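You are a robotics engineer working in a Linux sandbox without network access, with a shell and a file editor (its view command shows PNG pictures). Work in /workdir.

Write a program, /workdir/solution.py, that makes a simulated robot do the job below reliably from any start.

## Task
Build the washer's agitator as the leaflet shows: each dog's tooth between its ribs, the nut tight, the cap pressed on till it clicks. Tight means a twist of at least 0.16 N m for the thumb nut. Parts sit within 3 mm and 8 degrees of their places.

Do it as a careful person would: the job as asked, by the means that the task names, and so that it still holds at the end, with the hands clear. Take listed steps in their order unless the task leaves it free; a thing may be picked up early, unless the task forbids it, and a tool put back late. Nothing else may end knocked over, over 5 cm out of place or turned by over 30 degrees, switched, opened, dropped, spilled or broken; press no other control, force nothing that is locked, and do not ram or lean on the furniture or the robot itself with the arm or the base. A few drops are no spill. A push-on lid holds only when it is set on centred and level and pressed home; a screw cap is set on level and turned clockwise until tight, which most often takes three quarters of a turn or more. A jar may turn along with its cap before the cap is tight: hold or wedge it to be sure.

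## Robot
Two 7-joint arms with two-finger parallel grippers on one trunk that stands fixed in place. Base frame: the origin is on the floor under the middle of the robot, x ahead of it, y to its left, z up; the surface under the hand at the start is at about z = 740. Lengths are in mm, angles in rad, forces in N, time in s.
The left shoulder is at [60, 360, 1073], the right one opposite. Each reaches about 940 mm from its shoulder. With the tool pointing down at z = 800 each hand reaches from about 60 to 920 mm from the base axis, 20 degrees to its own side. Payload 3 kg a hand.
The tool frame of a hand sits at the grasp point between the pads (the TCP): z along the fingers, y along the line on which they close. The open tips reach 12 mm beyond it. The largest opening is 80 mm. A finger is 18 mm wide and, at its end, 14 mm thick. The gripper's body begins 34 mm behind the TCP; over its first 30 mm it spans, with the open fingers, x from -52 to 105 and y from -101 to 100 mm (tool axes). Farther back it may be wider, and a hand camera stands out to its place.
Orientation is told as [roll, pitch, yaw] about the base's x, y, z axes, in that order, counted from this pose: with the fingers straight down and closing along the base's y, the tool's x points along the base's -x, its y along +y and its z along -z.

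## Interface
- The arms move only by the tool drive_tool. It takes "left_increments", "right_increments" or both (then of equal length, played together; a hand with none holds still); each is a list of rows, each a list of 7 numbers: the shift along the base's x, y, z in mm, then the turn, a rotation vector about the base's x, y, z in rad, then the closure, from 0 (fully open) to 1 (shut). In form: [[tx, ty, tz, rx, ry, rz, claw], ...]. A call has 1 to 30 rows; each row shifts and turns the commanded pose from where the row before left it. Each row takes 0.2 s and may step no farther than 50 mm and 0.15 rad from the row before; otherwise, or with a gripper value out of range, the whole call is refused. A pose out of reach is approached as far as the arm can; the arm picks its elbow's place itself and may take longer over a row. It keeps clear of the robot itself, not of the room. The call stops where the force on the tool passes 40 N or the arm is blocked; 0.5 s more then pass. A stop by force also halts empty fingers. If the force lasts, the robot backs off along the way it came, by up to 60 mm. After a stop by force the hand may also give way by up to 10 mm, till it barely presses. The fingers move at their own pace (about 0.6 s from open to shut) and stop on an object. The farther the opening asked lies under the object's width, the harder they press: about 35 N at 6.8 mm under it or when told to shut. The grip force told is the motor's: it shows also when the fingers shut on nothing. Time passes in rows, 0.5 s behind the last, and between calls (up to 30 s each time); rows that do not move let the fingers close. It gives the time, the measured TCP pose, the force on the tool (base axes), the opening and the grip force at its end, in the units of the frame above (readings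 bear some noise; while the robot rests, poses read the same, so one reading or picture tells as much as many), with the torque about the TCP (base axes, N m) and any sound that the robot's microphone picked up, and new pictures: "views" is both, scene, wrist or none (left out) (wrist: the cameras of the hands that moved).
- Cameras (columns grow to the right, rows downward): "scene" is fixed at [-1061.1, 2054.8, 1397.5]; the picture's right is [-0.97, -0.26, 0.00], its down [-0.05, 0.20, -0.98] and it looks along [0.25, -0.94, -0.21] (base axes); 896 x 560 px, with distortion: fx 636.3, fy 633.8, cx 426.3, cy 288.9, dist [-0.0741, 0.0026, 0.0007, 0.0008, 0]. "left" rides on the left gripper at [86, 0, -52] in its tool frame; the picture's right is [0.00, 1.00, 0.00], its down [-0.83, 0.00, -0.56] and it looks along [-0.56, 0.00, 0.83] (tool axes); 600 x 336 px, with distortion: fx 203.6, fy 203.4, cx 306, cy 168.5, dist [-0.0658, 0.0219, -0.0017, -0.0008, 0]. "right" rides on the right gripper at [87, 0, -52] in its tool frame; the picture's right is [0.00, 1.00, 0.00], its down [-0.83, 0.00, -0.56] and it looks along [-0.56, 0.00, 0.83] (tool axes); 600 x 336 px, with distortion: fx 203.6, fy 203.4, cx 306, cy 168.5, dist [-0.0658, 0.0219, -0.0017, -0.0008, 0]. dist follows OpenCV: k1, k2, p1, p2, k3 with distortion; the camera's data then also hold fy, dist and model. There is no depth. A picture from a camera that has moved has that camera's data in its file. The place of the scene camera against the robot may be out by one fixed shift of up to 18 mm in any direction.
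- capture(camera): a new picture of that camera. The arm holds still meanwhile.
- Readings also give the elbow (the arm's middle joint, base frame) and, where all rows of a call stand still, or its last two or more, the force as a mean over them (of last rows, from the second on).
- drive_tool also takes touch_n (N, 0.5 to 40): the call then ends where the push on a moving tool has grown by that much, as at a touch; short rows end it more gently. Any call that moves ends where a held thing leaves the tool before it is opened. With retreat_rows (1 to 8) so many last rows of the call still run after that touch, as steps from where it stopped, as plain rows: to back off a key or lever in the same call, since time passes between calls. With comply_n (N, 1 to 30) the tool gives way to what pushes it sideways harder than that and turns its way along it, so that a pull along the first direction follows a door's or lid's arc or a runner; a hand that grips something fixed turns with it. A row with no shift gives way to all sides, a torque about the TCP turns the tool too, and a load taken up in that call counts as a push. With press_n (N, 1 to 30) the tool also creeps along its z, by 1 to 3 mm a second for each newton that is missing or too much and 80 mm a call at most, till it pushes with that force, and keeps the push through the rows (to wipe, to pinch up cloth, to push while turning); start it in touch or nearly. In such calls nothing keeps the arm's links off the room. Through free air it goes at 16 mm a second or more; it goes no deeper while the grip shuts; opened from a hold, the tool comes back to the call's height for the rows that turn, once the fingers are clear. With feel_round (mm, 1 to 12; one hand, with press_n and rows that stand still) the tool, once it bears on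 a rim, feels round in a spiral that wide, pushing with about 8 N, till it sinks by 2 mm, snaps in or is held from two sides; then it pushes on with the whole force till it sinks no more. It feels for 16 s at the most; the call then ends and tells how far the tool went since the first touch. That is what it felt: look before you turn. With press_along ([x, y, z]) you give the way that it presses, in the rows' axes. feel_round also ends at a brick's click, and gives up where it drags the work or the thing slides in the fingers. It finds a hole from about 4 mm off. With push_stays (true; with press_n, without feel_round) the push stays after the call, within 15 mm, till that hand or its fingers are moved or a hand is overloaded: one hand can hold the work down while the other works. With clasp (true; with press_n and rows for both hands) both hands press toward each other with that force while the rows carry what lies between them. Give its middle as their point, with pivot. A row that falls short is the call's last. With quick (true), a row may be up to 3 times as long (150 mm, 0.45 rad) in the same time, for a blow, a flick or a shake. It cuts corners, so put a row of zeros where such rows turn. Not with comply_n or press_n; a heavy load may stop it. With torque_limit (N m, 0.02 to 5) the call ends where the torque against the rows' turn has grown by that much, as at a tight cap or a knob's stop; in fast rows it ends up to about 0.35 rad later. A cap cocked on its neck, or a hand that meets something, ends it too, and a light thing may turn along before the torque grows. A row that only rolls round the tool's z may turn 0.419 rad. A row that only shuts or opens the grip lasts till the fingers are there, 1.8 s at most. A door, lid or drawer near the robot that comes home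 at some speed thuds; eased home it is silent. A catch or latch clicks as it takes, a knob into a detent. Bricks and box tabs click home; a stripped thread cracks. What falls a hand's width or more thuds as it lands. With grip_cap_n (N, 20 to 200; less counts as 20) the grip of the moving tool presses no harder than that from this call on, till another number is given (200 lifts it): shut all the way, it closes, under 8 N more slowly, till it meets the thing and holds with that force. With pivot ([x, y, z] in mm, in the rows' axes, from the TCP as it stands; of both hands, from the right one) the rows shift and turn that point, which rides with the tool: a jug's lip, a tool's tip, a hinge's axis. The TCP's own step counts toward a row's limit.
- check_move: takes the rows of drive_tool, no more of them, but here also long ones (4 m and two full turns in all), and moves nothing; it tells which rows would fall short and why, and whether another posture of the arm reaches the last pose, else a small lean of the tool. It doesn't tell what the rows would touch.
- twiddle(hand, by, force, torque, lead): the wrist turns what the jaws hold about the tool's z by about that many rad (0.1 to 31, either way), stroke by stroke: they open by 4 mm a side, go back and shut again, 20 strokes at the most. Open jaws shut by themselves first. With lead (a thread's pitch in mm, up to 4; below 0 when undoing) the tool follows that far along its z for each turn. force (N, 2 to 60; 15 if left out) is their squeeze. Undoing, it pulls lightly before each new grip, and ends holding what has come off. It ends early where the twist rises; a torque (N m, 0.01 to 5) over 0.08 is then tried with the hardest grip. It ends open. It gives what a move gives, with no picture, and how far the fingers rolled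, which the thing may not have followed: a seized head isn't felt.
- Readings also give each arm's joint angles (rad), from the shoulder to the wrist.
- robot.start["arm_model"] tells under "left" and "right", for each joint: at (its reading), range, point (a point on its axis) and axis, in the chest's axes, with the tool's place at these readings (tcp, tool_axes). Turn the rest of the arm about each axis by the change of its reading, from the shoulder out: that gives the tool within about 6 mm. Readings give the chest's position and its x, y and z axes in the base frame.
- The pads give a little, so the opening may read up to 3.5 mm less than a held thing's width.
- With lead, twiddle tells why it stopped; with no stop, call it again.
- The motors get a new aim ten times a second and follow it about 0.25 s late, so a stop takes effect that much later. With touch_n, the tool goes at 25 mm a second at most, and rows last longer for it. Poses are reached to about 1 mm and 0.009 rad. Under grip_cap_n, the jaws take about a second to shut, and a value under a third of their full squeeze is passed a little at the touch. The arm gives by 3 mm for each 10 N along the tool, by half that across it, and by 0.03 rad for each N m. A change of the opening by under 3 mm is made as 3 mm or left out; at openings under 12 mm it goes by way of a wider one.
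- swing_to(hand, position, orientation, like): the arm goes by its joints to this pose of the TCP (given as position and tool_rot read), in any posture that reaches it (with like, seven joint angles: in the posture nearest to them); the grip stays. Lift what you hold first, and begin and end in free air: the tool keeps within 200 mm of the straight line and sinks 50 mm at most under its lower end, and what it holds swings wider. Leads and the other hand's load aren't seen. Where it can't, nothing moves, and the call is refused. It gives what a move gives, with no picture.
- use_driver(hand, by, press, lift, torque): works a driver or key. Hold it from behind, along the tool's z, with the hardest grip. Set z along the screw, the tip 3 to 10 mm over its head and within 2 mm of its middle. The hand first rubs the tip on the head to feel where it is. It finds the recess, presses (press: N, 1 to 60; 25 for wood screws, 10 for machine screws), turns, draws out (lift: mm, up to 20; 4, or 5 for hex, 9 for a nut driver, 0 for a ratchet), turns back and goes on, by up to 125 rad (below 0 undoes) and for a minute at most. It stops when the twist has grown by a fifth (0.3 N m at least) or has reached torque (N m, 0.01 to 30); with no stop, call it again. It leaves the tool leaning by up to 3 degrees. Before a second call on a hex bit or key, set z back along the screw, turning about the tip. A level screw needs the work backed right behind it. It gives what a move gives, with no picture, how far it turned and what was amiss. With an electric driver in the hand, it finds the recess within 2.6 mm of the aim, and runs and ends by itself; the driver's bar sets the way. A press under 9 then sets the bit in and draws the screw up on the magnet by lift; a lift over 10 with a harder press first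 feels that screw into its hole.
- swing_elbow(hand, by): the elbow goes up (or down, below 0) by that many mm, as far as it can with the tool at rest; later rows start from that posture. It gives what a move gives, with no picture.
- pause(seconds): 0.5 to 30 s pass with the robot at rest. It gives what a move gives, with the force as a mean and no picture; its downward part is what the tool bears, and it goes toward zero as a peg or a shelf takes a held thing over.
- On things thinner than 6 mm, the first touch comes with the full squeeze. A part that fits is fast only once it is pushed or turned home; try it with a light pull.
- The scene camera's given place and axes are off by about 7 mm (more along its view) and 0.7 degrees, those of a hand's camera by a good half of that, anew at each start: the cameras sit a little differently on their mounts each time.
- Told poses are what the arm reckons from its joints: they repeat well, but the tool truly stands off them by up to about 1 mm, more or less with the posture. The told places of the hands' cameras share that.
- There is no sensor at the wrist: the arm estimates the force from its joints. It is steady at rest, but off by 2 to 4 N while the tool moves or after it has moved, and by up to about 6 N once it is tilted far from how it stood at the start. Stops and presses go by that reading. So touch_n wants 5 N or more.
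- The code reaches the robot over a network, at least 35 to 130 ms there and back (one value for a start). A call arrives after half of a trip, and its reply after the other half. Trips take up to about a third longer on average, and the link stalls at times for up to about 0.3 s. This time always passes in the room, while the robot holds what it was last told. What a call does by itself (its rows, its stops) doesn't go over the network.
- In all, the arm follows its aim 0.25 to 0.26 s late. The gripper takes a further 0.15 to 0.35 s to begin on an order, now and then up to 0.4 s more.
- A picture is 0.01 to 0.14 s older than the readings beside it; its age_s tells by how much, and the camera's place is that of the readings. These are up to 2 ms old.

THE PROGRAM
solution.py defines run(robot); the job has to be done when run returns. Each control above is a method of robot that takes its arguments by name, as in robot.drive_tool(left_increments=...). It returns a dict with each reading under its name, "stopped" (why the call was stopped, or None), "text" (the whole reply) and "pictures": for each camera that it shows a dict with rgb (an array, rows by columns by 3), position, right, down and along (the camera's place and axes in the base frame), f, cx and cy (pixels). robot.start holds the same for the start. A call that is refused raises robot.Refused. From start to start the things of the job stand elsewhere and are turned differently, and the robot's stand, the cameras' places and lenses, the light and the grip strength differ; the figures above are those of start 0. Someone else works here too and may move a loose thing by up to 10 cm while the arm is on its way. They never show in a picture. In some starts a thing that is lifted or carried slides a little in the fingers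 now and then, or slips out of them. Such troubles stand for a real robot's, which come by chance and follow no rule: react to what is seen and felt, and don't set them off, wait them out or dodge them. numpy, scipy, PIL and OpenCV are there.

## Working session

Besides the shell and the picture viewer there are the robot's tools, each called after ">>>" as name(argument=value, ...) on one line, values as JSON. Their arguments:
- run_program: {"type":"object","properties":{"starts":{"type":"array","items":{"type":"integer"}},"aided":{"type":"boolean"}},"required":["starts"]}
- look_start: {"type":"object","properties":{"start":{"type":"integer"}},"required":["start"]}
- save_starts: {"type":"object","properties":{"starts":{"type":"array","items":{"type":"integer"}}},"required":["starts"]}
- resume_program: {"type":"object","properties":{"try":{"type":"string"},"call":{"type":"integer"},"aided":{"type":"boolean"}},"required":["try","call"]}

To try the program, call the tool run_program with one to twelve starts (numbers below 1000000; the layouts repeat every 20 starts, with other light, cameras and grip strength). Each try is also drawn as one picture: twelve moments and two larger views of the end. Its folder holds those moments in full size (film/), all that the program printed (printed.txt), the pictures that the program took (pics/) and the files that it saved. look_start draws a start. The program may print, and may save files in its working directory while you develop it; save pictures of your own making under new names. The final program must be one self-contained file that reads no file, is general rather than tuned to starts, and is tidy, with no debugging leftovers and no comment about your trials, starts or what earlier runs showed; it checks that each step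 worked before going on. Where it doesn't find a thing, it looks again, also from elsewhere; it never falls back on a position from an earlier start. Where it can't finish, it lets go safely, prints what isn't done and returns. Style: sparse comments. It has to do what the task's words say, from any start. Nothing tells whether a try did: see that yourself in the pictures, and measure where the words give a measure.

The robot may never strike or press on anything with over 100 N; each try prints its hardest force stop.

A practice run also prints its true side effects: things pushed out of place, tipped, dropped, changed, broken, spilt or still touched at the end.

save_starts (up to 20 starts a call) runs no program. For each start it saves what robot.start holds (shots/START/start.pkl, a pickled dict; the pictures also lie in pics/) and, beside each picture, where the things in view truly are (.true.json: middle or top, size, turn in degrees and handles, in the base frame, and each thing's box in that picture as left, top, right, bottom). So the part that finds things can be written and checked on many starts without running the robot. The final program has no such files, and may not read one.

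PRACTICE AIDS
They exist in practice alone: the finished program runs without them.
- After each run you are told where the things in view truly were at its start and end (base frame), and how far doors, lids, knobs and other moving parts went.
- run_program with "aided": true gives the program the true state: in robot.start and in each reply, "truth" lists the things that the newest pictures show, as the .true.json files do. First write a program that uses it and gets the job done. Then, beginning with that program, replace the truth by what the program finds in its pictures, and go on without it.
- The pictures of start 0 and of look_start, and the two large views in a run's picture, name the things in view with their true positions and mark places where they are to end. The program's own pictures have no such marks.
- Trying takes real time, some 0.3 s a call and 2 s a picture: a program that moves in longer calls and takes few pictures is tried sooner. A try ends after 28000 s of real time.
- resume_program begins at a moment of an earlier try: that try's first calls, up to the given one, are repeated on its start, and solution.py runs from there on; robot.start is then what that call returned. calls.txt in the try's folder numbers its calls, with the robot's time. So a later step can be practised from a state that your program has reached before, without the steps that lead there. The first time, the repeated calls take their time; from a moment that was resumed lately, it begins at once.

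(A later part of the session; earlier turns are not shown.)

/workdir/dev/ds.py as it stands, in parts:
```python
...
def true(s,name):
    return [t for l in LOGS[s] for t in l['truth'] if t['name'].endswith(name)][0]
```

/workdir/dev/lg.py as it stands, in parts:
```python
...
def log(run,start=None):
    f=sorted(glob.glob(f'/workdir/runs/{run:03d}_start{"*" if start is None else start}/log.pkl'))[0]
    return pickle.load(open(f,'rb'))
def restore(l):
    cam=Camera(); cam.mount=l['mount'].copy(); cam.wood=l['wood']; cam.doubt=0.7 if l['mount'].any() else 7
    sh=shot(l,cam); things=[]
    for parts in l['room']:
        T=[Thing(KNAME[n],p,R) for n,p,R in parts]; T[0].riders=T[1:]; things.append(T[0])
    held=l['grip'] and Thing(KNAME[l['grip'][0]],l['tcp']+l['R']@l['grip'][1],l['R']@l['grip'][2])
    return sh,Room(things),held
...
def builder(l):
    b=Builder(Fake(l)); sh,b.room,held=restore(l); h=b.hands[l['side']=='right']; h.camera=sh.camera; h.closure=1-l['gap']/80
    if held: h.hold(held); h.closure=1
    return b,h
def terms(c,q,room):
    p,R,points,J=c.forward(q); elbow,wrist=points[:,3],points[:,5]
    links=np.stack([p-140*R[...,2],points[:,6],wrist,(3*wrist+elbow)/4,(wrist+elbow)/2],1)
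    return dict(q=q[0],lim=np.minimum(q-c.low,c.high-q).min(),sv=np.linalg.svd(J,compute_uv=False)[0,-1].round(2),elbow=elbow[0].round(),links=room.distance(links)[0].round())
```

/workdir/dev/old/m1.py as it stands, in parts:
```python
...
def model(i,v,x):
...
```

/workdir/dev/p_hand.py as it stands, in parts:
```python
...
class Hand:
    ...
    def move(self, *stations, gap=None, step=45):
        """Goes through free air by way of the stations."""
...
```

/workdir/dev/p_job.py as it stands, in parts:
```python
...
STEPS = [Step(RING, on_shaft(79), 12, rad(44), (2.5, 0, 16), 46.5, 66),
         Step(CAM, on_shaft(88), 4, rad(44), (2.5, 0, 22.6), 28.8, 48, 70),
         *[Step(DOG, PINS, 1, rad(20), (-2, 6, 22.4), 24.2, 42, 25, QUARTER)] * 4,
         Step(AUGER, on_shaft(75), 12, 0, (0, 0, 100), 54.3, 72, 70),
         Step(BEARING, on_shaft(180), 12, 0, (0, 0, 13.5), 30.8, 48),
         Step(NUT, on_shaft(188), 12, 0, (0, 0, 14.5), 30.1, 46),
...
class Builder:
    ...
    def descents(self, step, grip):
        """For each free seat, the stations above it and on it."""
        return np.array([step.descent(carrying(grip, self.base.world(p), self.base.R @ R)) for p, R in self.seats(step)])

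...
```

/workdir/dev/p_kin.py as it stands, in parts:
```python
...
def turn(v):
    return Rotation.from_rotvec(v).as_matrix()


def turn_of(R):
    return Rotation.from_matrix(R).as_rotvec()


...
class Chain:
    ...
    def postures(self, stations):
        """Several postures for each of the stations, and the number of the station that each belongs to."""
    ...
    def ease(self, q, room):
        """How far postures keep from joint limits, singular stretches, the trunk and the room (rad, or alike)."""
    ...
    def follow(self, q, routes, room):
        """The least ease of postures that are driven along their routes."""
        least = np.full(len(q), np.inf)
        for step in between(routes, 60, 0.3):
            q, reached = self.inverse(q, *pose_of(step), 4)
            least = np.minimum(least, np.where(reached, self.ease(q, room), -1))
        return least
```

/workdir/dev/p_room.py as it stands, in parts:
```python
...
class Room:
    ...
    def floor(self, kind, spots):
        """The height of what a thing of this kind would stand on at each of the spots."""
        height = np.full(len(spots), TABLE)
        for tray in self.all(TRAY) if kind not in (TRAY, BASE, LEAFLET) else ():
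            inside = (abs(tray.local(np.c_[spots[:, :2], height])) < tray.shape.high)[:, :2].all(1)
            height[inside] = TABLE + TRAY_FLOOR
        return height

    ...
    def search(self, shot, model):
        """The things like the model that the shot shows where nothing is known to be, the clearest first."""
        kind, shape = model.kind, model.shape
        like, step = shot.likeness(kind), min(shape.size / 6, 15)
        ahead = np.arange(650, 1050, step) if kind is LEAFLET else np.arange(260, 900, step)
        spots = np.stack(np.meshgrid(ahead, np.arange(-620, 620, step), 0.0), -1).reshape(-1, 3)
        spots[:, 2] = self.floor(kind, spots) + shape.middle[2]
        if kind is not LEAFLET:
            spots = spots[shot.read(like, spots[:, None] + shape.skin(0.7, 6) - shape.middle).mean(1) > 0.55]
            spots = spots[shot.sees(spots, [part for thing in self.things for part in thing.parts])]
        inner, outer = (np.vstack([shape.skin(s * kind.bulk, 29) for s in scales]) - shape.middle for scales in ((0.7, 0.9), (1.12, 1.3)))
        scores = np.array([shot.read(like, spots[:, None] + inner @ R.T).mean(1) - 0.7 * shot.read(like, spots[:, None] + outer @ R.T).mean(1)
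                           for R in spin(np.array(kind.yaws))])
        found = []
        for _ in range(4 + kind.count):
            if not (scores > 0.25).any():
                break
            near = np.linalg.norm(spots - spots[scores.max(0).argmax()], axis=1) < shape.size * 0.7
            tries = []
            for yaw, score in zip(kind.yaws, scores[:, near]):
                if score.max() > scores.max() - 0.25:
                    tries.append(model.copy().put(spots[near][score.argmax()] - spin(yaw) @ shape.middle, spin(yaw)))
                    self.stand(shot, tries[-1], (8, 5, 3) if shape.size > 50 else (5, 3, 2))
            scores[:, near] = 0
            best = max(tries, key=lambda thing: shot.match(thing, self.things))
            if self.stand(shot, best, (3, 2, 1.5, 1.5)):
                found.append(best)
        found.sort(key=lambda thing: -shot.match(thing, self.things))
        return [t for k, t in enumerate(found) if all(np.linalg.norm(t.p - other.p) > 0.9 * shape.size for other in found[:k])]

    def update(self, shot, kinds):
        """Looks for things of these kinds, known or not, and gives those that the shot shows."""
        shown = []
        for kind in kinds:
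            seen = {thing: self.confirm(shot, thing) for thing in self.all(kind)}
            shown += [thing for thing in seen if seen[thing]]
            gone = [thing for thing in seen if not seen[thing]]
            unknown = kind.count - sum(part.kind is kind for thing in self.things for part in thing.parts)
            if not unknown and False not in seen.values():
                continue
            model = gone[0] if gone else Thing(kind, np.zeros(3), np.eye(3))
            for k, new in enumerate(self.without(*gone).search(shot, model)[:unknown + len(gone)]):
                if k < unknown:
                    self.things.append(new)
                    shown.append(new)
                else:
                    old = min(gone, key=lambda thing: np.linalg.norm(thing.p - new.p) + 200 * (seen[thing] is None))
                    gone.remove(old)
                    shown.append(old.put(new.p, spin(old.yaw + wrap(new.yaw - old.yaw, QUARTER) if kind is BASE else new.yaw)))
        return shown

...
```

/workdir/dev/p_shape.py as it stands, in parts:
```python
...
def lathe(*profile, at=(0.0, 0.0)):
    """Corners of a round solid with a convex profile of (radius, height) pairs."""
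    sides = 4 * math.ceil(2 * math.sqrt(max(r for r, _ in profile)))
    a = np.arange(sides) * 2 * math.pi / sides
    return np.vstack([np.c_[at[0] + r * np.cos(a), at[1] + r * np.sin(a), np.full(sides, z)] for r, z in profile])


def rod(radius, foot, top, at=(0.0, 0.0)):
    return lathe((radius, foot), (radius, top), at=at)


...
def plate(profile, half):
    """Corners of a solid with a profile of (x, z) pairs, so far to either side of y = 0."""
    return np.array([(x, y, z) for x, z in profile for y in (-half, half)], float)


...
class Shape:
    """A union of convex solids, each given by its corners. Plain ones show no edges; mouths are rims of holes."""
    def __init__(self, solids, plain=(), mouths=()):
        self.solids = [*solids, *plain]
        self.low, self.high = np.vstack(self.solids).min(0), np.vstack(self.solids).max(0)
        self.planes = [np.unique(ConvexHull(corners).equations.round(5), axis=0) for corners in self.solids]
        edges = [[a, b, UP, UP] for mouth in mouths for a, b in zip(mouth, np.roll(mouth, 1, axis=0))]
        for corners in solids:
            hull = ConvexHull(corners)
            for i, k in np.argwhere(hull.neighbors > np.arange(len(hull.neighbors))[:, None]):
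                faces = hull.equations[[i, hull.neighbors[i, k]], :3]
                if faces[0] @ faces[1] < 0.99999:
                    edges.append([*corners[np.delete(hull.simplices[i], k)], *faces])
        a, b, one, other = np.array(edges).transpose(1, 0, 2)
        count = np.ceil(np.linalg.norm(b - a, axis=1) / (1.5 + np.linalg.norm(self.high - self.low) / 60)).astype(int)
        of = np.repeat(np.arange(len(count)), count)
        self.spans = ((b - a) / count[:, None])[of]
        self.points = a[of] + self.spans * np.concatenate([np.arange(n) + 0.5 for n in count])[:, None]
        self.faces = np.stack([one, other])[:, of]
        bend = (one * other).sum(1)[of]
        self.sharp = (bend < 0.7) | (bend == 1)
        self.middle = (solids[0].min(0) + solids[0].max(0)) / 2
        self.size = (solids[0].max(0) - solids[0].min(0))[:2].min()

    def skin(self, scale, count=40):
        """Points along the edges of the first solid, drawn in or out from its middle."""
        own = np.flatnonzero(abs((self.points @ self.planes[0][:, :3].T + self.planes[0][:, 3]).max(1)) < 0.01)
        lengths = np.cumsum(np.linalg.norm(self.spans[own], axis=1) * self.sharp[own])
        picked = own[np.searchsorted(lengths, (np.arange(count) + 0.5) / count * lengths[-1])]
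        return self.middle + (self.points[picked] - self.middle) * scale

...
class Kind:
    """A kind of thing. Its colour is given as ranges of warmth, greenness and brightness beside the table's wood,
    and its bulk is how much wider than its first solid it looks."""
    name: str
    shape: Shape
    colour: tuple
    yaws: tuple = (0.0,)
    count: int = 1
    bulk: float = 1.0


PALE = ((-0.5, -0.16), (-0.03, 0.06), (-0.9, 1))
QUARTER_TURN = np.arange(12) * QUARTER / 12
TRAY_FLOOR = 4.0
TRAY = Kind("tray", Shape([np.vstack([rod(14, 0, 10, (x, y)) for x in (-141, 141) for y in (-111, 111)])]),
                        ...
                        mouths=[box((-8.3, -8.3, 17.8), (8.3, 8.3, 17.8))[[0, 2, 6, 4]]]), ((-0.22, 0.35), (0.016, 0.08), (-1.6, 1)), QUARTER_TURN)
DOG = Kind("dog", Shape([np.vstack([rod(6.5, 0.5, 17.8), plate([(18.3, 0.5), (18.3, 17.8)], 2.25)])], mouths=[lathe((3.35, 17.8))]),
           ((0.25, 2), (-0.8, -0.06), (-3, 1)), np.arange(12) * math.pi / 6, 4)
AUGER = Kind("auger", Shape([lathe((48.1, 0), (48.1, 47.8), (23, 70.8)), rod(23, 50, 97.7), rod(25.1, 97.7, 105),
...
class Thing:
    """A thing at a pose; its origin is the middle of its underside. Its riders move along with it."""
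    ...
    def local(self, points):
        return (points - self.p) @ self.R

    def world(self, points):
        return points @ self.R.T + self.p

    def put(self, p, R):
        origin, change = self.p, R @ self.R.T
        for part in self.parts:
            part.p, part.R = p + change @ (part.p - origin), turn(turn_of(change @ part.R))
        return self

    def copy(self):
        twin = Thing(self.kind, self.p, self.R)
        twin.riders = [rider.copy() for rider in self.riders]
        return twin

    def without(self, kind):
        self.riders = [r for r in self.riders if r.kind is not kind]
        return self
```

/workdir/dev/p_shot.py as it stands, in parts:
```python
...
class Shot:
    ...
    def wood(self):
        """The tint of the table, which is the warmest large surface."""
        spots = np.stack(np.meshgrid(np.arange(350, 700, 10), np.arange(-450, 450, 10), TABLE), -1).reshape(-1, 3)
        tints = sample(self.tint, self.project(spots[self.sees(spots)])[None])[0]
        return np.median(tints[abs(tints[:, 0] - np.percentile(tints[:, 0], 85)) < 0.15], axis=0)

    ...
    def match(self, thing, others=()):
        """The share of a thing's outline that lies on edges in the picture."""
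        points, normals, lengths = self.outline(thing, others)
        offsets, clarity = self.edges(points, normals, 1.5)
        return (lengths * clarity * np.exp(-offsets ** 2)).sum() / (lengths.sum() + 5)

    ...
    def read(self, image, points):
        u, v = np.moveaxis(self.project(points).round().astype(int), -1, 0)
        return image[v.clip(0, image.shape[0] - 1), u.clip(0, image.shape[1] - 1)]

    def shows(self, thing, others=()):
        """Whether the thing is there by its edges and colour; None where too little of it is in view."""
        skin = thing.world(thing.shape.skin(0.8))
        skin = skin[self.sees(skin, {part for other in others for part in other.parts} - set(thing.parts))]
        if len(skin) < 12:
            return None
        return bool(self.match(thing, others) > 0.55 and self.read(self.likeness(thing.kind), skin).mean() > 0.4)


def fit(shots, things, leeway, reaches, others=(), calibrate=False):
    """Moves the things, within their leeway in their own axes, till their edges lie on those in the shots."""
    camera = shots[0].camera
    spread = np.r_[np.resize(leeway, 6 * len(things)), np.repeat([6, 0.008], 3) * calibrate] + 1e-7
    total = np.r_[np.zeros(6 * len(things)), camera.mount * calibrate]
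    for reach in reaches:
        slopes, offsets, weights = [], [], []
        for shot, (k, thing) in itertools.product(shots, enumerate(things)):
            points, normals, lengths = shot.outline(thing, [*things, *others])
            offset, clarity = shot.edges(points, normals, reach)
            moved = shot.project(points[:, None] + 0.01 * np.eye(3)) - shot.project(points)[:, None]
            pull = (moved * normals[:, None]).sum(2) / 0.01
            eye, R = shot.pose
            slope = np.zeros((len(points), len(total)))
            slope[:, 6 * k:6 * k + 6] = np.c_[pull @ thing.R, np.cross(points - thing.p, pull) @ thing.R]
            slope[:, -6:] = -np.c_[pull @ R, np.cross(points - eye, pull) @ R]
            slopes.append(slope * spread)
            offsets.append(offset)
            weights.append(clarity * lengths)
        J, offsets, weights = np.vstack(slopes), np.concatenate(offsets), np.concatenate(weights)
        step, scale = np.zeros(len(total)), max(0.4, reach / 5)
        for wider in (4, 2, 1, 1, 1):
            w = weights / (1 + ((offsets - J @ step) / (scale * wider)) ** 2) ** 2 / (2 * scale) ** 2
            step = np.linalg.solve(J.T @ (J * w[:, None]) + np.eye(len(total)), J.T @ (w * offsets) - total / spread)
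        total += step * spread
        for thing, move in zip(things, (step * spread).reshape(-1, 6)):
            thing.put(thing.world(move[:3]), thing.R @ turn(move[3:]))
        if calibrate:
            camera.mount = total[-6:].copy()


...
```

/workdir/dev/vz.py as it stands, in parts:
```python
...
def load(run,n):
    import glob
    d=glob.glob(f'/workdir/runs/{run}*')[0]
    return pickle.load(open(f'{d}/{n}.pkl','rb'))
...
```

View /workdir/runs/022_start7/film.png

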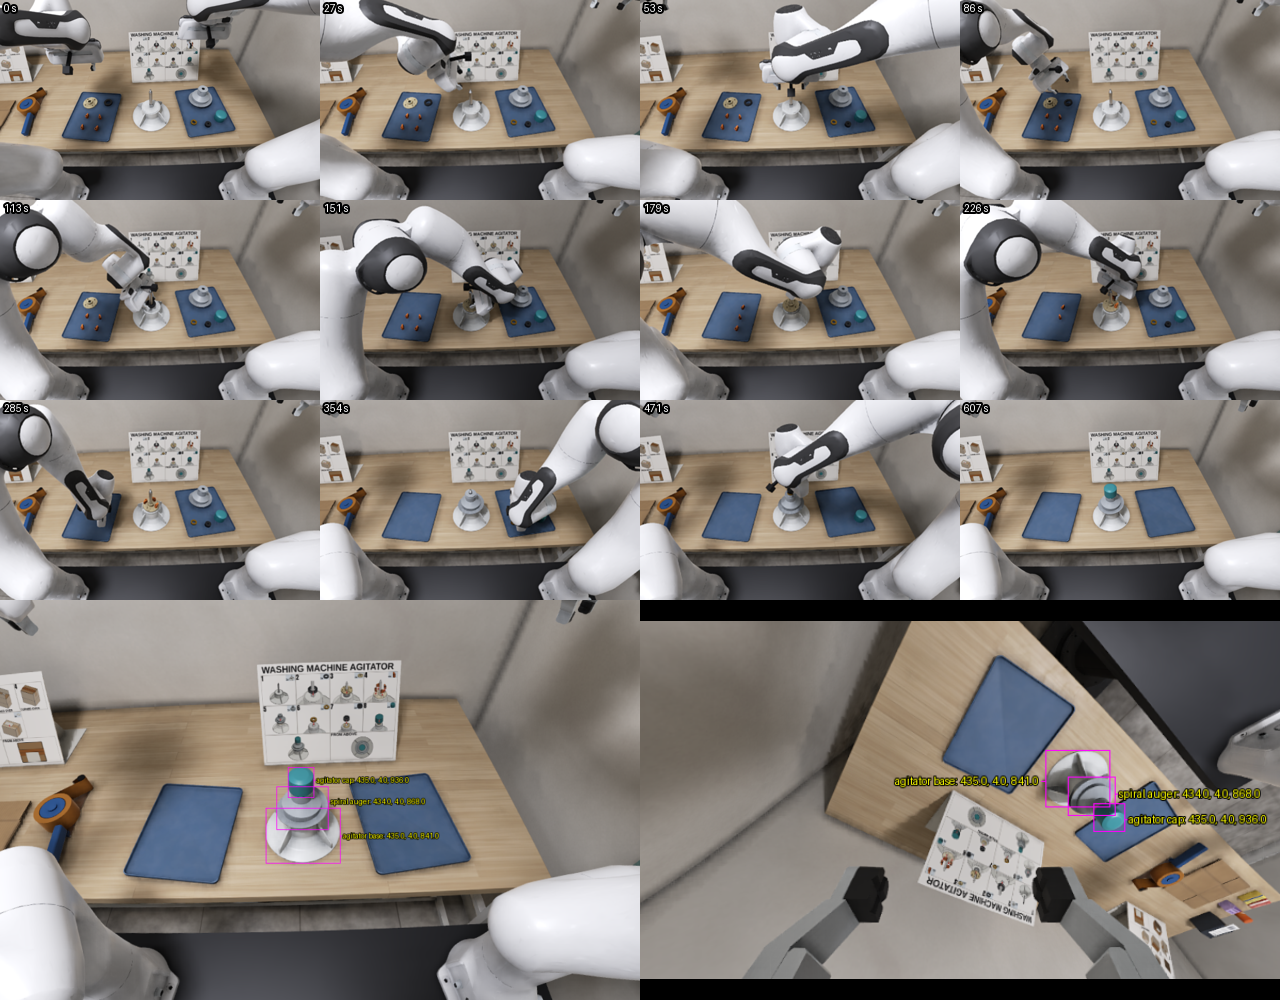

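```bash
cd /workdir/dev; export OMP_NUM_THREADS=1 OPENBLAS_NUM_THREADS=1; grep -v TEXT ../runs/022_start5/notes.txt | tail -14 | cut -c1-170; grep -h "press " ../runs/022_start6/notes.txt; cat am.py | cut -c1-400; cat ds.py
cat > t10.py <<'E'
from lg import *
L=log(22,5); b,h=builder(L[-1]); step=STEPS[2]
c=h.chain
print(c.low,c.high)
D=b.descents(step,step.grip); print(D)
q,o=c.postures(D[:,2]); 
for k in range(len(q)):
    print(terms(c,q[k:k+1],b.room), c.ease(q[k:k+1],b.room))
E
python t10.py
```

```text
254 #45 inhand l[539.7   6.2 983.9] az26 g24.3 dog err[ 1.1  0.3 -0.6 -1.1] 0.74 [-0.7 -0.7  0. ] loose dog err[ 1.7  0.5 -1.9 -0.5] 0.79 2.41
254 #45 base l[539.7   6.2 983.9] az26 g24.3 base err[ 0.8  0.5 -1.3 -0.3] 0.76 0.62
261 #45 entry l[515.8  -5.  871.7] az26 g24.3
261 #46 low dog err[ 0.2  0.2  0.1 -1.2] 0.48 cam err[ 0.7  0.6  0.5 -0.8] 0.69 [-0.9  1.1  0. ] 2.59
265 #46 touch l[516.1  -3.2 856.2] az29 g24.3 -0.16 [-0.6 -1.4  2.3] True
271 #48 after l[515.5  -3.2 983.5] az29 g32.4 True 0.52
279 #48 swing left 
279 #48 pick only the left arm finds no way
286 #50 pregrasp l[429.3 244.2 788.2] az-97 g42.4 dog err[ 0.1 -0.5  0.  -1.1]
289 #51 gripped l[429.6 244.1 766.2] az-97 g24.3 dog err[ 0.5 -0.8 -0.3 -1.3] 0.81 -0.29
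289 #51 UPSET the left arm finds no way
289 #51 UPSET the left arm finds no way
289 #51 UPSET the left arm finds no way
289 #51 UPSET the left arm finds no way
600 #84 press r[602.8  46.3 944.4] az396 g55.8 [-0.8 -0.7 -0.7] True
AM={'left': {'at': [0.01326, -0.23038, 0.02845, 2.22372, 0.00681, 1.14825, 0.03875], 'range': [[-2.86234, 2.86234], [-1.72788, 1.72788], [-2.86234, 2.86234], [0.10472, 3.03687], [-2.86234, 2.86234], [-0.57596, 3.12414], [-3.64774, 2.07694]], 'point': [[60.0, 360.0, 0.0], [60.0, 360.0, 0.0], [-12.2, 361.0, 307.6], [68.1, 357.5, 326.5], [451.8, 342.4, 244.3], [451.8, 342.4, 244.3], [539.8, 339.0, 13

import pickle,glob,numpy as np
LOGS={int(f.split('start')[-1].split('/')[0]):pickle.load(open(f,'rb')) for f in sorted(glob.glob('/workdir/runs/01[56]*/log.pkl'))}
def get(s,name,side=None): return [l for l in LOGS[s] if l['name'].startswith(name) and side in (None,l['side'])]
def true(s,name):
    return [t for l in LOGS[s] for t in l['truth'] if t['name'].endswith(name)][0]
[-2.862 -1.728 -2.862  0.105 -2.862 -0.576 -3.648] [2.862 1.728 2.862 3.037 2.862 3.124 2.077]
[[[466.553  23.642 983.232   2.019   0.349]
  [477.39    1.113 983.232   2.019   0.349]
  [477.39    1.113 855.232   2.019   0.349]]]
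{'q': array([ 2.794, -0.592, -2.241,  2.33 , -1.035,  0.261, -2.879]), 'lim': np.float64(0.0688249969053798), 'sv': np.float64(0.24), 'elbow': array([ 288.,  374., 1307.]), 'links': array([ 83.,  55., 181., 183., 280.])} [0.069]
{'q': array([ 2.049,  1.179, -1.379,  2.288,  1.76 ,  1.104,  1.697]), 'lim': np.float64(0.3795012235227617), 'sv': np.float64(0.51), 'elbow': array([  -5.,   58., 1179.]), 'links': array([ 83.,  55., 113., 191., 279.])} [-0.21]
{'q': array([ 1.706,  0.561, -0.94 ,  2.289,  1.374,  0.521,  1.7  ]), 'lim': np.float64(0.37682850268276424), 'sv': np.float64(0.3), 'elbow': array([  98.,  144., 1315.]), 'links': array([ 83.,  55., 113., 206., 303.])} [0.218]
{'q': array([ 1.261,  0.377, -0.473,  2.321,  1.099,  0.295,  1.83 ]), 'lim': np.float64(0.24705800376730336), 'sv': np.float64(0.22), 'elbow': array([ 152.,  196., 1340.]), 'links': array([ 83.,  55., 112., 207., 303.])} [0.247]
{'q': array([0.768, 0.326, 0.009, 2.368, 0.768, 0.164, 2.053]), 'lim': np.float64(0.024336880801945515), 'sv': np.float64(0.18), 'elbow': array([ 188.,  235., 1346.]), 'links': array([ 83.,  55., 110., 204., 299.])} [0.024]
{'q': array([ 0.149,  0.373,  0.508,  2.422, -0.082,  0.085, -3.583]), 'lim': np.float64(0.06453547549946581), 'sv': np.float64(0.22), 'elbow': array([ 234.,  293., 1341.]), 'links': array([ 83.,  55., 182., 192., 289.])} [0.065]
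{'q': array([-0.317,  0.57 ,  0.871,  2.336, -0.988,  0.239, -2.909]), 'lim': np.float64(0.7006660546478196), 'sv': np.float64(0.23), 'elbow': array([ 284.,  367., 1310.]), 'links': array([ 83.,  55., 181., 183., 280.])} [0.333]
{'q': array([-0.594,  0.891,  1.168,  2.286, -1.395,  0.546, -2.703]), 'lim': np.float64(0.7504081042888893), 'sv': np.float64(0.32), 'elbow': array([ 323.,  446., 1247.]), 'links': array([ 83.,  55., 180., 181., 276.])} [0.404]
{'q': array([-0.713,  1.207,  1.328,  2.28 , -1.602,  0.837, -2.679]), 'lim': np.float64(0.5212423658334484), 'sv': np.float64(0.42), 'elbow': array([ 341.,  497., 1167.]), 'links': array([ 83.,  55., 180., 175., 268.])} [0.349]
```

```bash
cd /workdir/dev; export OMP_NUM_THREADS=1 OPENBLAS_NUM_THREADS=1
cat > t10.py <<'E'
from lg import *
L=log(22,5); b,h=builder(L[-1]); step=STEPS[2]
c=h.chain
D=b.descents(step,step.grip)
perched = np.concatenate([D[:, :1], D[:, :1], D], 1)
for per in ([450,400,1120],[450,200,1120],[520,100,1200],[560,300,1120],[*D[0,0,:2],1200]):
    perched[:, 0, :3], perched[:, 1, 2] = per, per[2]
    q,o=c.postures(perched[:,0]); print(per,c.ease(q,b.room),c.follow(q,perched[o],b.room))
    print(q[:,[2,4,5,6]].round(1).tolist())
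E
python t10.py; ls ../shots | head -30; ls ../shots/0 ../shots/0/pics
```

```text
[450, 400, 1120] [ 0.178  0.016  0.187  0.458  0.636 -0.06 ] [-0.26   0.124 -1.    -1.     0.028 -0.289]
[[-2.3, 0.9, 1.6, 1.1], [-1.0, -0.9, 1.5, -3.6], [-0.5, 0.1, 1.1, 1.9], [0.0, 0.4, 1.1, 1.6], [0.5, 0.7, 1.3, 1.4], [0.9, 1.1, 1.9, 1.0]]
[450, 200, 1120] [-0.187  0.324  0.177 -0.045  0.299] [-0.268  0.349 -1.    -0.26   0.303]
[[-2.2, 1.3, 1.8, 1.5], [-1.0, -1.0, 1.4, -3.1], [0.5, 0.7, 1.1, 1.9], [0.9, 1.2, 1.6, 1.5], [2.1, -1.1, 1.4, -3.1]]
[520, 100, 1200] [0.125 0.199 0.074 0.203] [-0.001 -1.    -1.     0.162]
[[-2.1, 0.9, 1.3, 2.0], [-1.0, -0.4, 1.1, -3.4], [1.0, 0.8, 1.3, 2.0], [2.1, -0.4, 1.1, -3.4]]
[560, 300, 1120] [0.51  0.09  0.214 0.326 0.504] [-0.089 -1.    -1.    -1.    -0.026]
[[-2.1, 0.9, 1.3, 1.5], [-0.5, 0.2, 0.9, 2.0], [-0.0, 0.4, 1.0, 1.9], [0.5, 0.5, 1.0, 1.8], [1.0, 0.8, 1.2, 1.6]]
[np.float64(466.5533390806294), np.float64(23.642192583838522), 1200] [0.4   0.105 0.307] [-1.   -1.   -0.25]
[[-1.0, -0.4, 1.0, -3.2], [-0.5, -0.0, 1.0, -3.5], [2.2, -1.3, 1.7, -2.8]]
0
1
10
11
12
13
14
15
16
17
18
19
2
3
4
5
6
7
8
9
../shots/0:
pics
start.pkl

../shots/0/pics:
000_left.json
000_left.png
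000_left.true.json
000_right.json
000_right.png
000_right.true.json
000_scene.json
000_scene.png
000_scene.true.json
```

```bash
cd /workdir/dev; export OMP_NUM_THREADS=1 OPENBLAS_NUM_THREADS=1
python - <<'E'
import pickle,json,numpy as np
for s in range(20):
    T={}
    for cam in ('scene','left','right'):
        for t in json.load(open(f'/workdir/shots/{s}/pics/000_{cam}.true.json')) if isinstance(json.load(open(f'/workdir/shots/{s}/pics/000_{cam}.true.json')),list) else json.load(open(f'/workdir/shots/{s}/pics/000_{cam}.true.json'))['things']:
            T[(t['name'],tuple(t['centre']))]=t
    if s==0: print(list(T.values())[0])
    st=pickle.load(open(f'/workdir/shots/{s}/start.pkl','rb'))
    print(s,len(T),st['chest position'],[ (t['name'].split()[-1][:4],[round(c) for c in t['centre'][:2]],round(t['yaw'])) for t in T.values() if t['name'].split()[-1] in('base','tray')], st['left_position'])
E
```

```text
{'name': 'agitator base', 'centre': [448.0, 19.0, 841.0], 'size': [200.0, 200.0, 203.0], 'yaw': 100.0, 'tilt': 0, 'foot_top_z': [740.0, 943.0], 'box': [437, -9, 597, 52]}
0 12 [-0.1, 0.0, 1073.0] [('base', [448, 19], 100), ('tray', [521, -318], -89), ('tray', [508, 323], -98)] [539.6, 339.2, 1110.3]
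1 14 [-0.1, -0.1, 1073.0] [('base', [524, -48], 71), ('tray', [516, -385], -90), ('tray', [512, 250], -81)] [530.8, 189.0, 1108.3]
2 14 [-0.1, 0.0, 1073.1] [('base', [517, 76], 72), ('tray', [497, 426], -93), ('tray', [515, -237], -84)] [492.4, 367.7, 1037.1]
3 13 [0.2, 0.0, 1073.1] [('base', [601, 6], -152), ('tray', [576, 293], -91), ('tray', [560, -298], -82)] [492.8, 269.7, 1044.1]
4 13 [0.1, 0.2, 1073.1] [('base', [585, -55], -3), ('tray', [550, 215], -89), ('tray', [559, -322], -83)] [470.8, 211.1, 1020.1]
5 14 [0.0, -0.1, 1073.0] [('base', [494, -22], -19), ('tray', [520, -309], -90), ('tray', [510, 303], -81)] [565.2, 241.0, 1107.0]
6 13 [-0.0, 0.1, 1073.0] [('base', [602, 46], 97), ('tray', [577, -221], -91), ('tray', [543, 365], -90)] [482.9, 328.6, 1102.6]
7 14 [-0.2, -0.0, 1073.1] [('base', [435, 4], 96), ('tray', [447, 319], -97), ('tray', [461, -281], -83)] [448.9, 277.2, 1064.9]
8 14 [-0.1, 0.1, 1073.0] [('base', [483, 38], -85), ('tray', [491, 319], -96), ('tray', [513, -254], -89)] [608.5, 303.4, 1034.0]
9 13 [-0.0, -0.0, 1073.0] [('base', [470, -101], -14), ('tray', [573, -396], -93), ('tray', [547, 229], -87)] [520.4, 134.5, 1082.7]
10 13 [0.0, -0.1, 1073.1] [('base', [407, -18], -106), ('tray', [476, 312], -92), ('tray', [458, -302], -91)] [515.1, 284.8, 1019.9]
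11 13 [0.0, -0.1, 1073.1] [('base', [585, 84], -8), ('tray', [559, 414], -90), ('tray', [565, -180], -90)] [409.6, 357.4, 1078.6]
12 14 [0.0, 0.1, 1072.9] [('base', [462, -67], -102), ('tray', [450, 229], -97), ('tray', [467, -392], -85)] [516.7, 212.1, 1098.0]
13 13 [0.0, -0.1, 1073.0] [('base', [449, -56], 110), ('tray', [462, -362], -96), ('tray', [440, 248], -95)] [642.9, 232.8, 1037.1]
14 13 [-0.1, 0.0, 1073.0] [('base', [469, -60], 93), ('tray', [546, 255], -93), ('tray', [559, -328], -83)] [517.8, 194.3, 1053.7]
15 14 [-0.1, 0.0, 1072.9] [('base', [383, -115], -10), ('tray', [458, 183], -85), ('tray', [458, -429], -80)] [482.5, 49.6, 1036.7]
16 15 [0.1, 0.1, 1073.1] [('base', [388, 42], -41), ('tray', [443, 346], -94), ('tray', [458, -288], -100)] [544.8, 383.4, 1009.8]
17 14 [-0.1, 0.1, 1073.0] [('base', [542, -21], 160), ('tray', [563, 262], -88), ('tray', [570, -307], -91)] [504.7, 235.4, 1014.7]
18 12 [0.1, 0.0, 1073.0] [('base', [460, -20], 167), ('tray', [475, -303], -92), ('tray', [459, 313], -81)] [523.0, 230.1, 1065.2]
19 13 [0.1, -0.2, 1073.0] [('base', [449, -34], -172), ('tray', [508, -330], -95), ('tray', [508, 318], -100)] [599.3, 278.7, 1098.6]
```

```bash
cd /workdir/dev; cp p_shape.py old/p_shape_v1.py; cp p_job.py old/p_job_v1.py; cp p_room.py old/p_room_v1.py; cp p_hand.py old/p_hand_v1.py; cp p_shot.py old/p_shot_v1.py; cat t9.py x1.py x_head.py mx.sh; cat t7.py t8.py; grep -h -B1 -A3 "left the tool" ../runs/022_start[23]/notes.txt | cut -c1-330 | head -12
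```

```text
from lg import *
def mk(w0=5.9,w1=2.8,zb=0.3,zt=17.8,r=6.5,ch=0.6,m=3.4,mz=17.3,dz=0.):
    tooth=np.array([(x,y*s,z) for x,y in ((-2,w0+0.18*2-0.6),(0,w0),(17,w1),(18.5,1.3)) for s in(-1,1) for z in(zb,zt)],float)
    return Shape([tooth,lathe((r-ch,zb-dz),(r,zb-dz+ch),(r,zt+dz-ch),(r-ch,zt+dz))if ch else rod(r,zb-dz,zt+dz)],mouths=[lathe((m,mz))] if m else [])
cases=[]
for run,s in [(21,0),(21,2)]+[(22,s) for s in(1,2,4,5,6,7,8)]:
    L=log(run,s)
    for i,l in enumerate(L):
        if l['grip'] and l['grip'][0]=='dog' and not 860<l['tcp'][2]<900 and not 850<l['tcp'][2]<870:
            t=min([t for t in l['truth'] if t['name'].endswith('dog')],key=lambda t:np.linalg.norm(t['centre']-l['tcp']))
            if i>0 and L[i-1]['grip'] and L[i-1]['tcp'][2]>800: continue
            cases.append((run,s,i,l,t))
def test(shape,verbose=False):
    DOG.shape=shape; out=[]
    for run,s,i,l,t in cases:
        sh,_,_=restore(l); g=STEPS[2].grip; d=Thing(DOG,l['tcp']+l['R']@g.p,l['R']@g.R); ref=d.copy()
        fit([sh],[d],[6,6,6,0.15,0.005,0.05],(8,5,3,2,1.5,1.5))
        a=np.degrees(turn_of(ref.R.T@d.R))
        out.append([t['tilt'],a[0],a[2],*ref.local(d.p),sh.match(d),l['tcp'][2]>800])
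        if verbose: print(run,s,i,np.round(out[-1],1))
    out=np.array(out); o=out[out[:,0]==0]
    return 'n%d mean %s sd %s tilted %s'%(len(o),o[:,1:7].mean(0).round(2),o[:,1:7].std(0).round(2),out[out[:,0]>0][:,:2].round(1).tolist())
if __name__=='__main__':
    print('old',test(DOG.shape))
    for k in [{},dict(ch=0),dict(m=0),dict(m=0,ch=0),dict(m=4.2,mz=17.8),dict(zb=0,zt=18),dict(zb=0,zt=18,m=0),dict(zb=.5,zt=17.5,dz=.5)]: print(k,test(mk(**k)))
def run(robot):
    h = H(robot); P(h, 'start')
    for n in (6, 10, 15):
        h.drive([np.zeros(6)] * 8, press_n=n, press_along=[0, 0, -1]); P(h, 'press %d' % n)
    T(robot, 'dog', h.p)
    h.jaws(32); h.drive([np.zeros(6)] * 3); T(robot, 'dog', h.p)

from_am = None
def H(robot, side='left'):
    robot.start.setdefault('arm_model', AM)
    h = Hand(robot, side); h.closure = 1.0 if robot.start[side + '_grip_force'] > 5 else 1 - h.gap / 80
    return h
def P(h, t=''):
    print(t, h.p, np.degrees(h.station[3:]).round(1), h.gap, h.force, (h.stopped or '')[:150], [l[:200] for l in h.text.split('\n') if not l.startswith(('left_', 'right_', 'chest', 'left joints', 'right joints', 'stopped'))])
def T(robot, name, near):
    r = robot.capture(camera='left')
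    print('   truth', [(t['centre'], t['tilt'], t['yaw'], t['foot_top_z']) for t in r['truth'] if t['name'].endswith(name) and np.linalg.norm(t['centre'][:2] - near[:2]) < 25])
np.set_printoptions(precision=1, suppress=True, linewidth=200)
#!/bin/sh
cd /workdir/dev; cat p_kin.py p_shape.py p_shot.py p_room.py p_hand.py p_job.py am.py x_head.py "$@" > ../solution.py
from dv import *
import time
WW=pickle.load(open('W.pkl','rb'))
def rep(room,sh,truth): return ' '.join('%s %.1f/%.0f %.2f;'%(t.kind.name.split()[-1][:4],np.hypot(*error(t,truth)[:2]),error(t,truth)[3],sh.match(t,room.things)) for t in room.things)
for s in LOGS:
  for side in('left','right'):
    truth=[t for l in LOGS[s] if l['name'].startswith(('wide','tray')) for t in l['truth']]
    cam=Camera(); l=get(s,'wide',side)[0]; sh=shot(l,cam); room=Room(); t=time.time()
    room.update(sh,(TRAY,BASE))
    shots=[shot(l,cam) for l in get(s,'base',side) if l['name'][-1] in '012345']
    ok=calibrate(shots,room.all(BASE)[0],room.all(TRAY)); cam.doubt=0.7
    print(s,side,ok,len(shots),round(time.time()-t,1),(cam.mount-WW[s,side][0])*[1,1,1,57.3,57.3,57.3],np.round([a.match(room.all(BASE)[0]) for a in shots],2),error(room.all(BASE)[0],truth))
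    room.update(sh,KINDS)
    print('    ',len(room.things),rep(room,sh,truth))
from dv import *
from vz import load
cams={}
for side in('left','right'):
    cam=cams[side]=Camera(); room=Room(); room.update(shot(get(0,'wide',side)[0],cam),(TRAY,BASE))
    calibrate([shot(l,cam) for l in get(0,'base',side) if l['name'][-1] in '012345'],room.all(BASE)[0],room.all(TRAY)); cam.doubt=0.7
    B=room.all(BASE)[0]
ims=[]
SEAT={RING:78.8,CAM:87.8,AUGER:75.3,BEARING:180.3,NUT:188.3}
def assembly(kinds):
    b=B.copy()
    for k in kinds: b.riders.append(Thing(k,b.p+UP*SEAT[k],b.R))
    return b
cases=[('008','ring',['held','hover','mid','low'],RING,44,2.5,16,[]),('009','cam',['hover','mid','low'],CAM,44,2.5,22.6,[RING]),
 ('010','dog0',['high'],DOG,20,-2,22.4,[RING,CAM]),('010','dog1',['high'],DOG,20,-2,22.4,[RING,CAM]),('010','dog2',['high'],DOG,20,-2,22.4,[RING,CAM]),
 ('011','aug',['grip','high','side','over','1','3'],AUGER,0,0,100,[RING,CAM]),('012','brg',['grip','high','over','3'],BEARING,0,0,13.5,[AUGER]),('012','nut',['grip','high','over','3'],NUT,0,0,14.5,[AUGER,BEARING]),('013','cap',['grip','high','over','3','4'],CAP,0,0,32,[AUGER,BEARING,NUT])]
for run,n,names,kind,tilt,out,up,on in cases:
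    for m in names:
        l=load(run,n+'_'+m); sh=shot(l,cams['left' if kind in(RING,CAM,DOG) else 'right'])
        az=math.atan2(l['R'][1,1],l['R'][0,1])-QUARTER
        p=l['tcp']-heading(az)*out-UP*up; yaw=az
        if kind is DOG: yaw=az+QUARTER; p=p-6*heading(yaw)
        t=Thing(kind,p,spin(yaw)); b=assembly(on); ref=t.copy()
        fit([sh],[t],[3,3,3,0.005,0.005,0.05*(len(kind.yaws)>1)],(5,3,2,1.5,1.5),[b])
        u=ref.copy(); fit([sh],[u],[5,5,5,0.1,0.1,0.05*(len(kind.yaws)>1)],(5,3,2,1.5,1.5,1.5,1.5),[b])
        fit([sh],[b],[5,5,3,0.002,0.002,0.05],(5,3,2,1.5,1.5),[t])
        Z=spin(az); ax=b.world(UP*(t.p[2]-b.p[2]))
        print(n,m,'part',((t.p-ref.p)@Z).round(2),round(sh.match(t,[b]),2),'loose',((u.p-ref.p)@Z).round(2),np.degrees(turn_of(u.R@ref.R.T)@Z).round(1),round(sh.match(u,[b]),2),'base',((b.p-B.p)@Z).round(2),round(sh.match(b,[t]),2),'rel',((t.p-ax)@Z).round(2)[:2],round(t.p[2]-b.p[2],1))
        if m in('hover','high','over','side') and n not in('dog1','dog2'): ims.append(full(sh,[t,b],2)[100:600,350:850])
grid(ims[:12],4)
406 #67 gripped r[ 432.5 -170.5  757.4] az90 g31.0 bearing err[-0.2  0.2  1.3  0. ] 0.75 1.35
408 #67 TEXT ['heard: thud', 'stopped in row 6 (right hand): the held thing left the tool; the commanded pose is now the measured one']
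408 #67 UPSET the right hand did not get through: stopped in row 6 (right hand): the held thing left the tool; the commanded pose is now the measured one
408 #67 LOST time_s: 408.3
left_position: [449.9, 430.2, 1300.1]
left_tool_rot: [-0.002, 0.265, 2.004]
--
heard: thud
stopped in row 6 (right hand): the held thing left the tool; the commanded pose is now the measured one
--
145 #23 gripped l[651.8 334.8 766.2] az-90 g28.8 cam err[-0.7  0.1  1.3  0.2] 0.86 1.31
149 #23 TEXT ['stopped in row 15 (left hand): the held thing left the tool; the commanded pose is now the measured one']
```

```bash
cd /workdir/dev; python - <<'E'
import re
def sub(f,a,b,n=1):
    s=open(f).read(); assert s.count(a)>=1,(f,a); 
    if n==1: assert s.count(a)==1,(f,a,s.count(a))
    open(f,'w').write(s.replace(a,b))
f='p_shape.py'
sub(f,'''        self.middle = (solids[0].min(0) + solids[0].max(0)) / 2
        self.size = (solids[0].max(0) - solids[0].min(0))[:2].min()

    def skin(self, scale, count=40):
        """Points along the edges of the first solid, drawn in or out from its middle."""
        own = np.flatnonzero(abs((self.points @ self.planes[0][:, :3].T + self.planes[0][:, 3]).max(1)) < 0.01)
        lengths = np.cumsum(np.linalg.norm(self.spans[own], axis=1) * self.sharp[own])
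        picked = own[np.searchsorted(lengths, (np.arange(count) + 0.5) / count * lengths[-1])]
''','''        self.middle, self.size = (self.low + self.high) / 2, (self.high - self.low)[:2].min()

    def skin(self, scale, count=40):
        """Points along the sharp edges, drawn in or out from the middle."""
        lengths = np.cumsum(np.linalg.norm(self.spans, axis=1) * self.sharp)
        picked = np.searchsorted(lengths, (np.arange(count) + 0.5) / count * lengths[-1])
''')
sub(f,'''    """A kind of thing. Its colour is given as ranges of warmth, greenness and brightness beside the table's wood,
    and its bulk is how much wider than its first solid it looks."""''','''    """A kind of thing. Its colour is given as ranges of warmth, greenness and brightness beside the table's wood.
    Its body is the one solid that stands for it where only colour counts; it looks wider than that by its bulk."""''')
sub(f,'''    bulk: float = 1.0
''','''    bulk: float = 1.0
    body: Shape = None

    def __post_init__(self):
        self.body = self.body or Shape(self.shape.solids[:1])
''')
sub(f,'''DOG = Kind("dog", Shape([np.vstack([rod(6.5, 0.5, 17.8), plate([(18.3, 0.5), (18.3, 17.8)], 2.25)])], mouths=[lathe((3.35, 17.8))]),
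           ((0.25, 2), (-0.8, -0.06), (-3, 1)), np.arange(12) * math.pi / 6, 4)''','''TOOTH = np.vstack([plate([(x, 0.5), (x, 17.5)], half) for x, half in ((-2, 5.66), (0, 5.9), (17, 2.8), (18.5, 1.3))])
DOG = Kind("dog", Shape([TOOTH, lathe((5.9, 0), (6.5, 0.6), (6.5, 17.4), (5.9, 18))], mouths=[lathe((3.8, 18))]),
           ((0.25, 2), (-0.8, -0.06), (-3, 1)), np.arange(12) * math.pi / 6, 4, body=Shape([np.vstack([TOOTH, rod(6.5, 0.5, 17.5)])]))''')
sub(f,'''
    def without(self, kind):
        self.riders = [r for r in self.riders if r.kind is not kind]
        return self
''','')
f='p_shot.py'
sub(f,'thing.world(thing.shape.skin(0.8))','thing.world(thing.kind.body.skin(0.8))')
sub(f,'''def fit(shots, things, leeway, reaches, others=(), calibrate=False):
    """Moves the things, within their leeway in their own axes, till their edges lie on those in the shots."""''','''def fit(shots, things, leeway, reaches, others=(), axes=np.eye(3), calibrate=False):
    """Moves the things, within their leeway along and about the axes, till their edges lie on those in the shots."""''')
sub(f,'np.c_[pull @ thing.R, np.cross(points - thing.p, pull) @ thing.R]','np.c_[pull @ axes, np.cross(points - thing.p, pull) @ axes]')
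sub(f,'thing.put(thing.world(move[:3]), thing.R @ turn(move[3:]))','thing.put(thing.p + axes @ move[:3], turn(axes @ move[3:]) @ thing.R)')
f='p_room.py'
sub(f,'kind, shape = model.kind, model.shape','kind, shape = model.kind, model.kind.body')
sub(f,'''new.yaw)))
        return shown''','''new.yaw)))
        return [thing.put(np.r_[thing.p[:2], self.floor(thing.kind, thing.p[None])], thing.R) for thing in shown]''')
E
export OMP_NUM_THREADS=1 OPENBLAS_NUM_THREADS=1
cat > t11.py <<'E'
from t9 import *
def test(shape):
    DOG.shape=shape; out=[]
    for run,s,i,l,t in cases:
        sh,_,_=restore(l); g=STEPS[2].grip; d=Thing(DOG,l['tcp']+l['R']@g.p,l['R']@g.R); ref=d.copy()
        fit([sh],[d],[6,6,6,0.15,0.005,0.05],(8,5,3,2,1.5,1.5),axes=ref.R)
        a=np.degrees(turn_of(ref.R.T@d.R))
        out.append([t['tilt'],a[0],a[2],*ref.local(d.p),sh.match(d),l['tcp'][2]>800])
    out=np.array(out); o=out[out[:,0]==0]
    return 'n%d mean %s sd %s tilted %s'%(len(o),o[:,1:7].mean(0).round(2),o[:,1:7].std(0).round(2),out[out[:,0]>0][:,:2].round(1).tolist())
boss=lathe((5.9, 0), (6.5, 0.6), (6.5, 17.4), (5.9, 18))
for m in (3.3,3.8,4.3,0): print(m,test(Shape([TOOTH,boss],mouths=[lathe((m,18))] if m else [])))
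E
python t11.py; python t7.py 2>&1 | cut -c1-330 | head -12
```

```text
3.3 n55 mean [0.28 0.63 0.42 0.96 2.45 0.74] sd [1.49 0.45 0.5  0.97 1.57 0.02] tilted [[5.0, 5.2], [5.0, 7.7], [2.0, 3.5], [3.0, -1.0], [4.0, 6.6], [3.0, 3.9]]
3.8 n55 mean [0.23 0.65 0.46 1.02 2.57 0.77] sd [1.43 0.5  0.5  0.92 1.5  0.03] tilted [[5.0, 5.1], [5.0, 7.5], [2.0, 2.7], [3.0, -0.9], [4.0, 6.6], [3.0, 3.8]]
4.3 n55 mean [0.59 0.87 0.35 0.85 2.24 0.8 ] sd [1.15 0.51 0.51 0.88 1.39 0.05] tilted [[5.0, 5.1], [5.0, 7.5], [2.0, 2.9], [3.0, -1.4], [4.0, 6.3], [3.0, 4.0]]
0 n55 mean [0.39 0.79 0.39 0.94 2.42 0.85] sd [1.4  0.43 0.51 0.95 1.54 0.03] tilted [[5.0, 5.2], [5.0, 7.6], [2.0, 3.1], [3.0, -0.9], [4.0, 6.7], [3.0, 3.9]]
0 left True 5 3.1 [-0.301  0.589 -1.557  0.038  0.064  0.15 ] [0.87 0.79 0.79 0.69 0.71] [ 0.415  0.929 -0.039  0.062]
     12 tray 1.1/-0 0.80; tray 2.1/-1 0.88; base 1.1/-0 0.77; leaf 94.6/-0 0.86; cam 2.1/-1 0.77; cap 1.2/0 0.84; ring 0.6/0 0.76; bear 1.0/0 0.78; dog 3.0/-2 0.81; dog 3.1/-3 0.79; dog 2.1/-3 0.67; dog 2.9/-6 0.62;
0 right True 5 3.0 [ 0.089  0.381 -1.465 -0.013  0.059 -0.004] [0.83 0.76 0.81 0.77 0.79] [ 0.093 -0.18  -0.035  0.066]
     13 tray 2.2/-0 0.89; tray 1.9/-0 0.92; base 1.1/0 0.79; leaf 108.5/-0 0.67; cam 1.0/0 0.76; cap 2.3/0 0.87; ring 1.0/0 0.88; nut 1.0/0 0.80; bear 1.4/0 0.83; dog 2.8/-4 0.84; dog 3.3/-5 0.83; dog 2.1/-4 0.82; dog 2.2/-4 0.80;
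16 left True 6 3.4 [-0.545  0.279 -1.75  -0.004  0.107 -0.096] [0.89 0.85 0.82 0.8  0.78 0.77] [ 0.008 -0.959  0.047  0.484]
     14 tray 4.2/0 0.93; tray 1.5/1 0.81; base 2.2/0 0.82; leaf 8.6/-0 0.82; auge 3.2/0 0.81; cam 0.3/0 0.78; cap 3.3/0 0.86; ring 0.9/0 0.77; nut 2.7/0 0.85; bear 2.3/0 0.89; dog 1.6/-0 0.85; dog 1.4/-2 0.83; dog 1.2/-1 0.82; dog 1.4/0 0.82;
16 right True 5 3.0 [-0.711  0.122 -1.783 -0.012  0.183  0.005] [0.85 0.74 0.83 0.77 0.75] [-0.73  -1.083  0.19   0.335]
     14 tray 1.9/0 0.89; base 2.1/0 0.79; tray 1.4/1 0.81; leaf 1.4/-0 0.84; auge 2.2/0 0.74; cam 1.8/-0 0.79; cap 2.2/0 0.84; ring 1.9/0 0.88; nut 1.7/0 0.84; bear 1.8/0 0.83; dog 2.2/-1 0.86; dog 3.4/-2 0.86; dog 2.3/1 0.82; dog 2.9/-3 0.82;
10 left True 5 3.0 [-0.244  0.404 -1.448 -0.025  0.041  0.151] [0.82 0.77 0.83 0.76 0.72] [ 0.43  -0.328 -0.082  0.416]
     13 tray 0.3/0 0.91; tray 2.3/0 0.87; base 1.3/0 0.71; leaf 1.2/0 0.97; cam 0.7/-0 0.74; cap 1.9/0 0.84; ring 0.7/0 0.82; nut 0.4/0 0.82; bear 0.9/0 0.77; dog 1.3/-3 0.80; dog 1.0/-3 0.80; dog 1.3/-1 0.72; dog 1.1/-4 0.61;
10 right True 6 3.1 [ 0.049  0.462 -0.25   0.023 -0.004  0.007] [0.83 0.74 0.82 0.74 0.72 0.72] [-0.589 -0.854 -0.635  0.388]
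     13 tray 1.4/0 0.86; tray 1.7/0 0.88; base 1.6/0 0.74; leaf 11.8/0 0.85; cam 1.3/-0 0.78; cap 2.8/0 0.87; ring 1.2/0 0.87; nut 1.7/0 0.80; bear 1.9/0 0.81; dog 0.1/-3 0.83; dog 0.2/-3 0.82; dog 0.3/-1 0.81; dog 0.6/-4 0.79;
```

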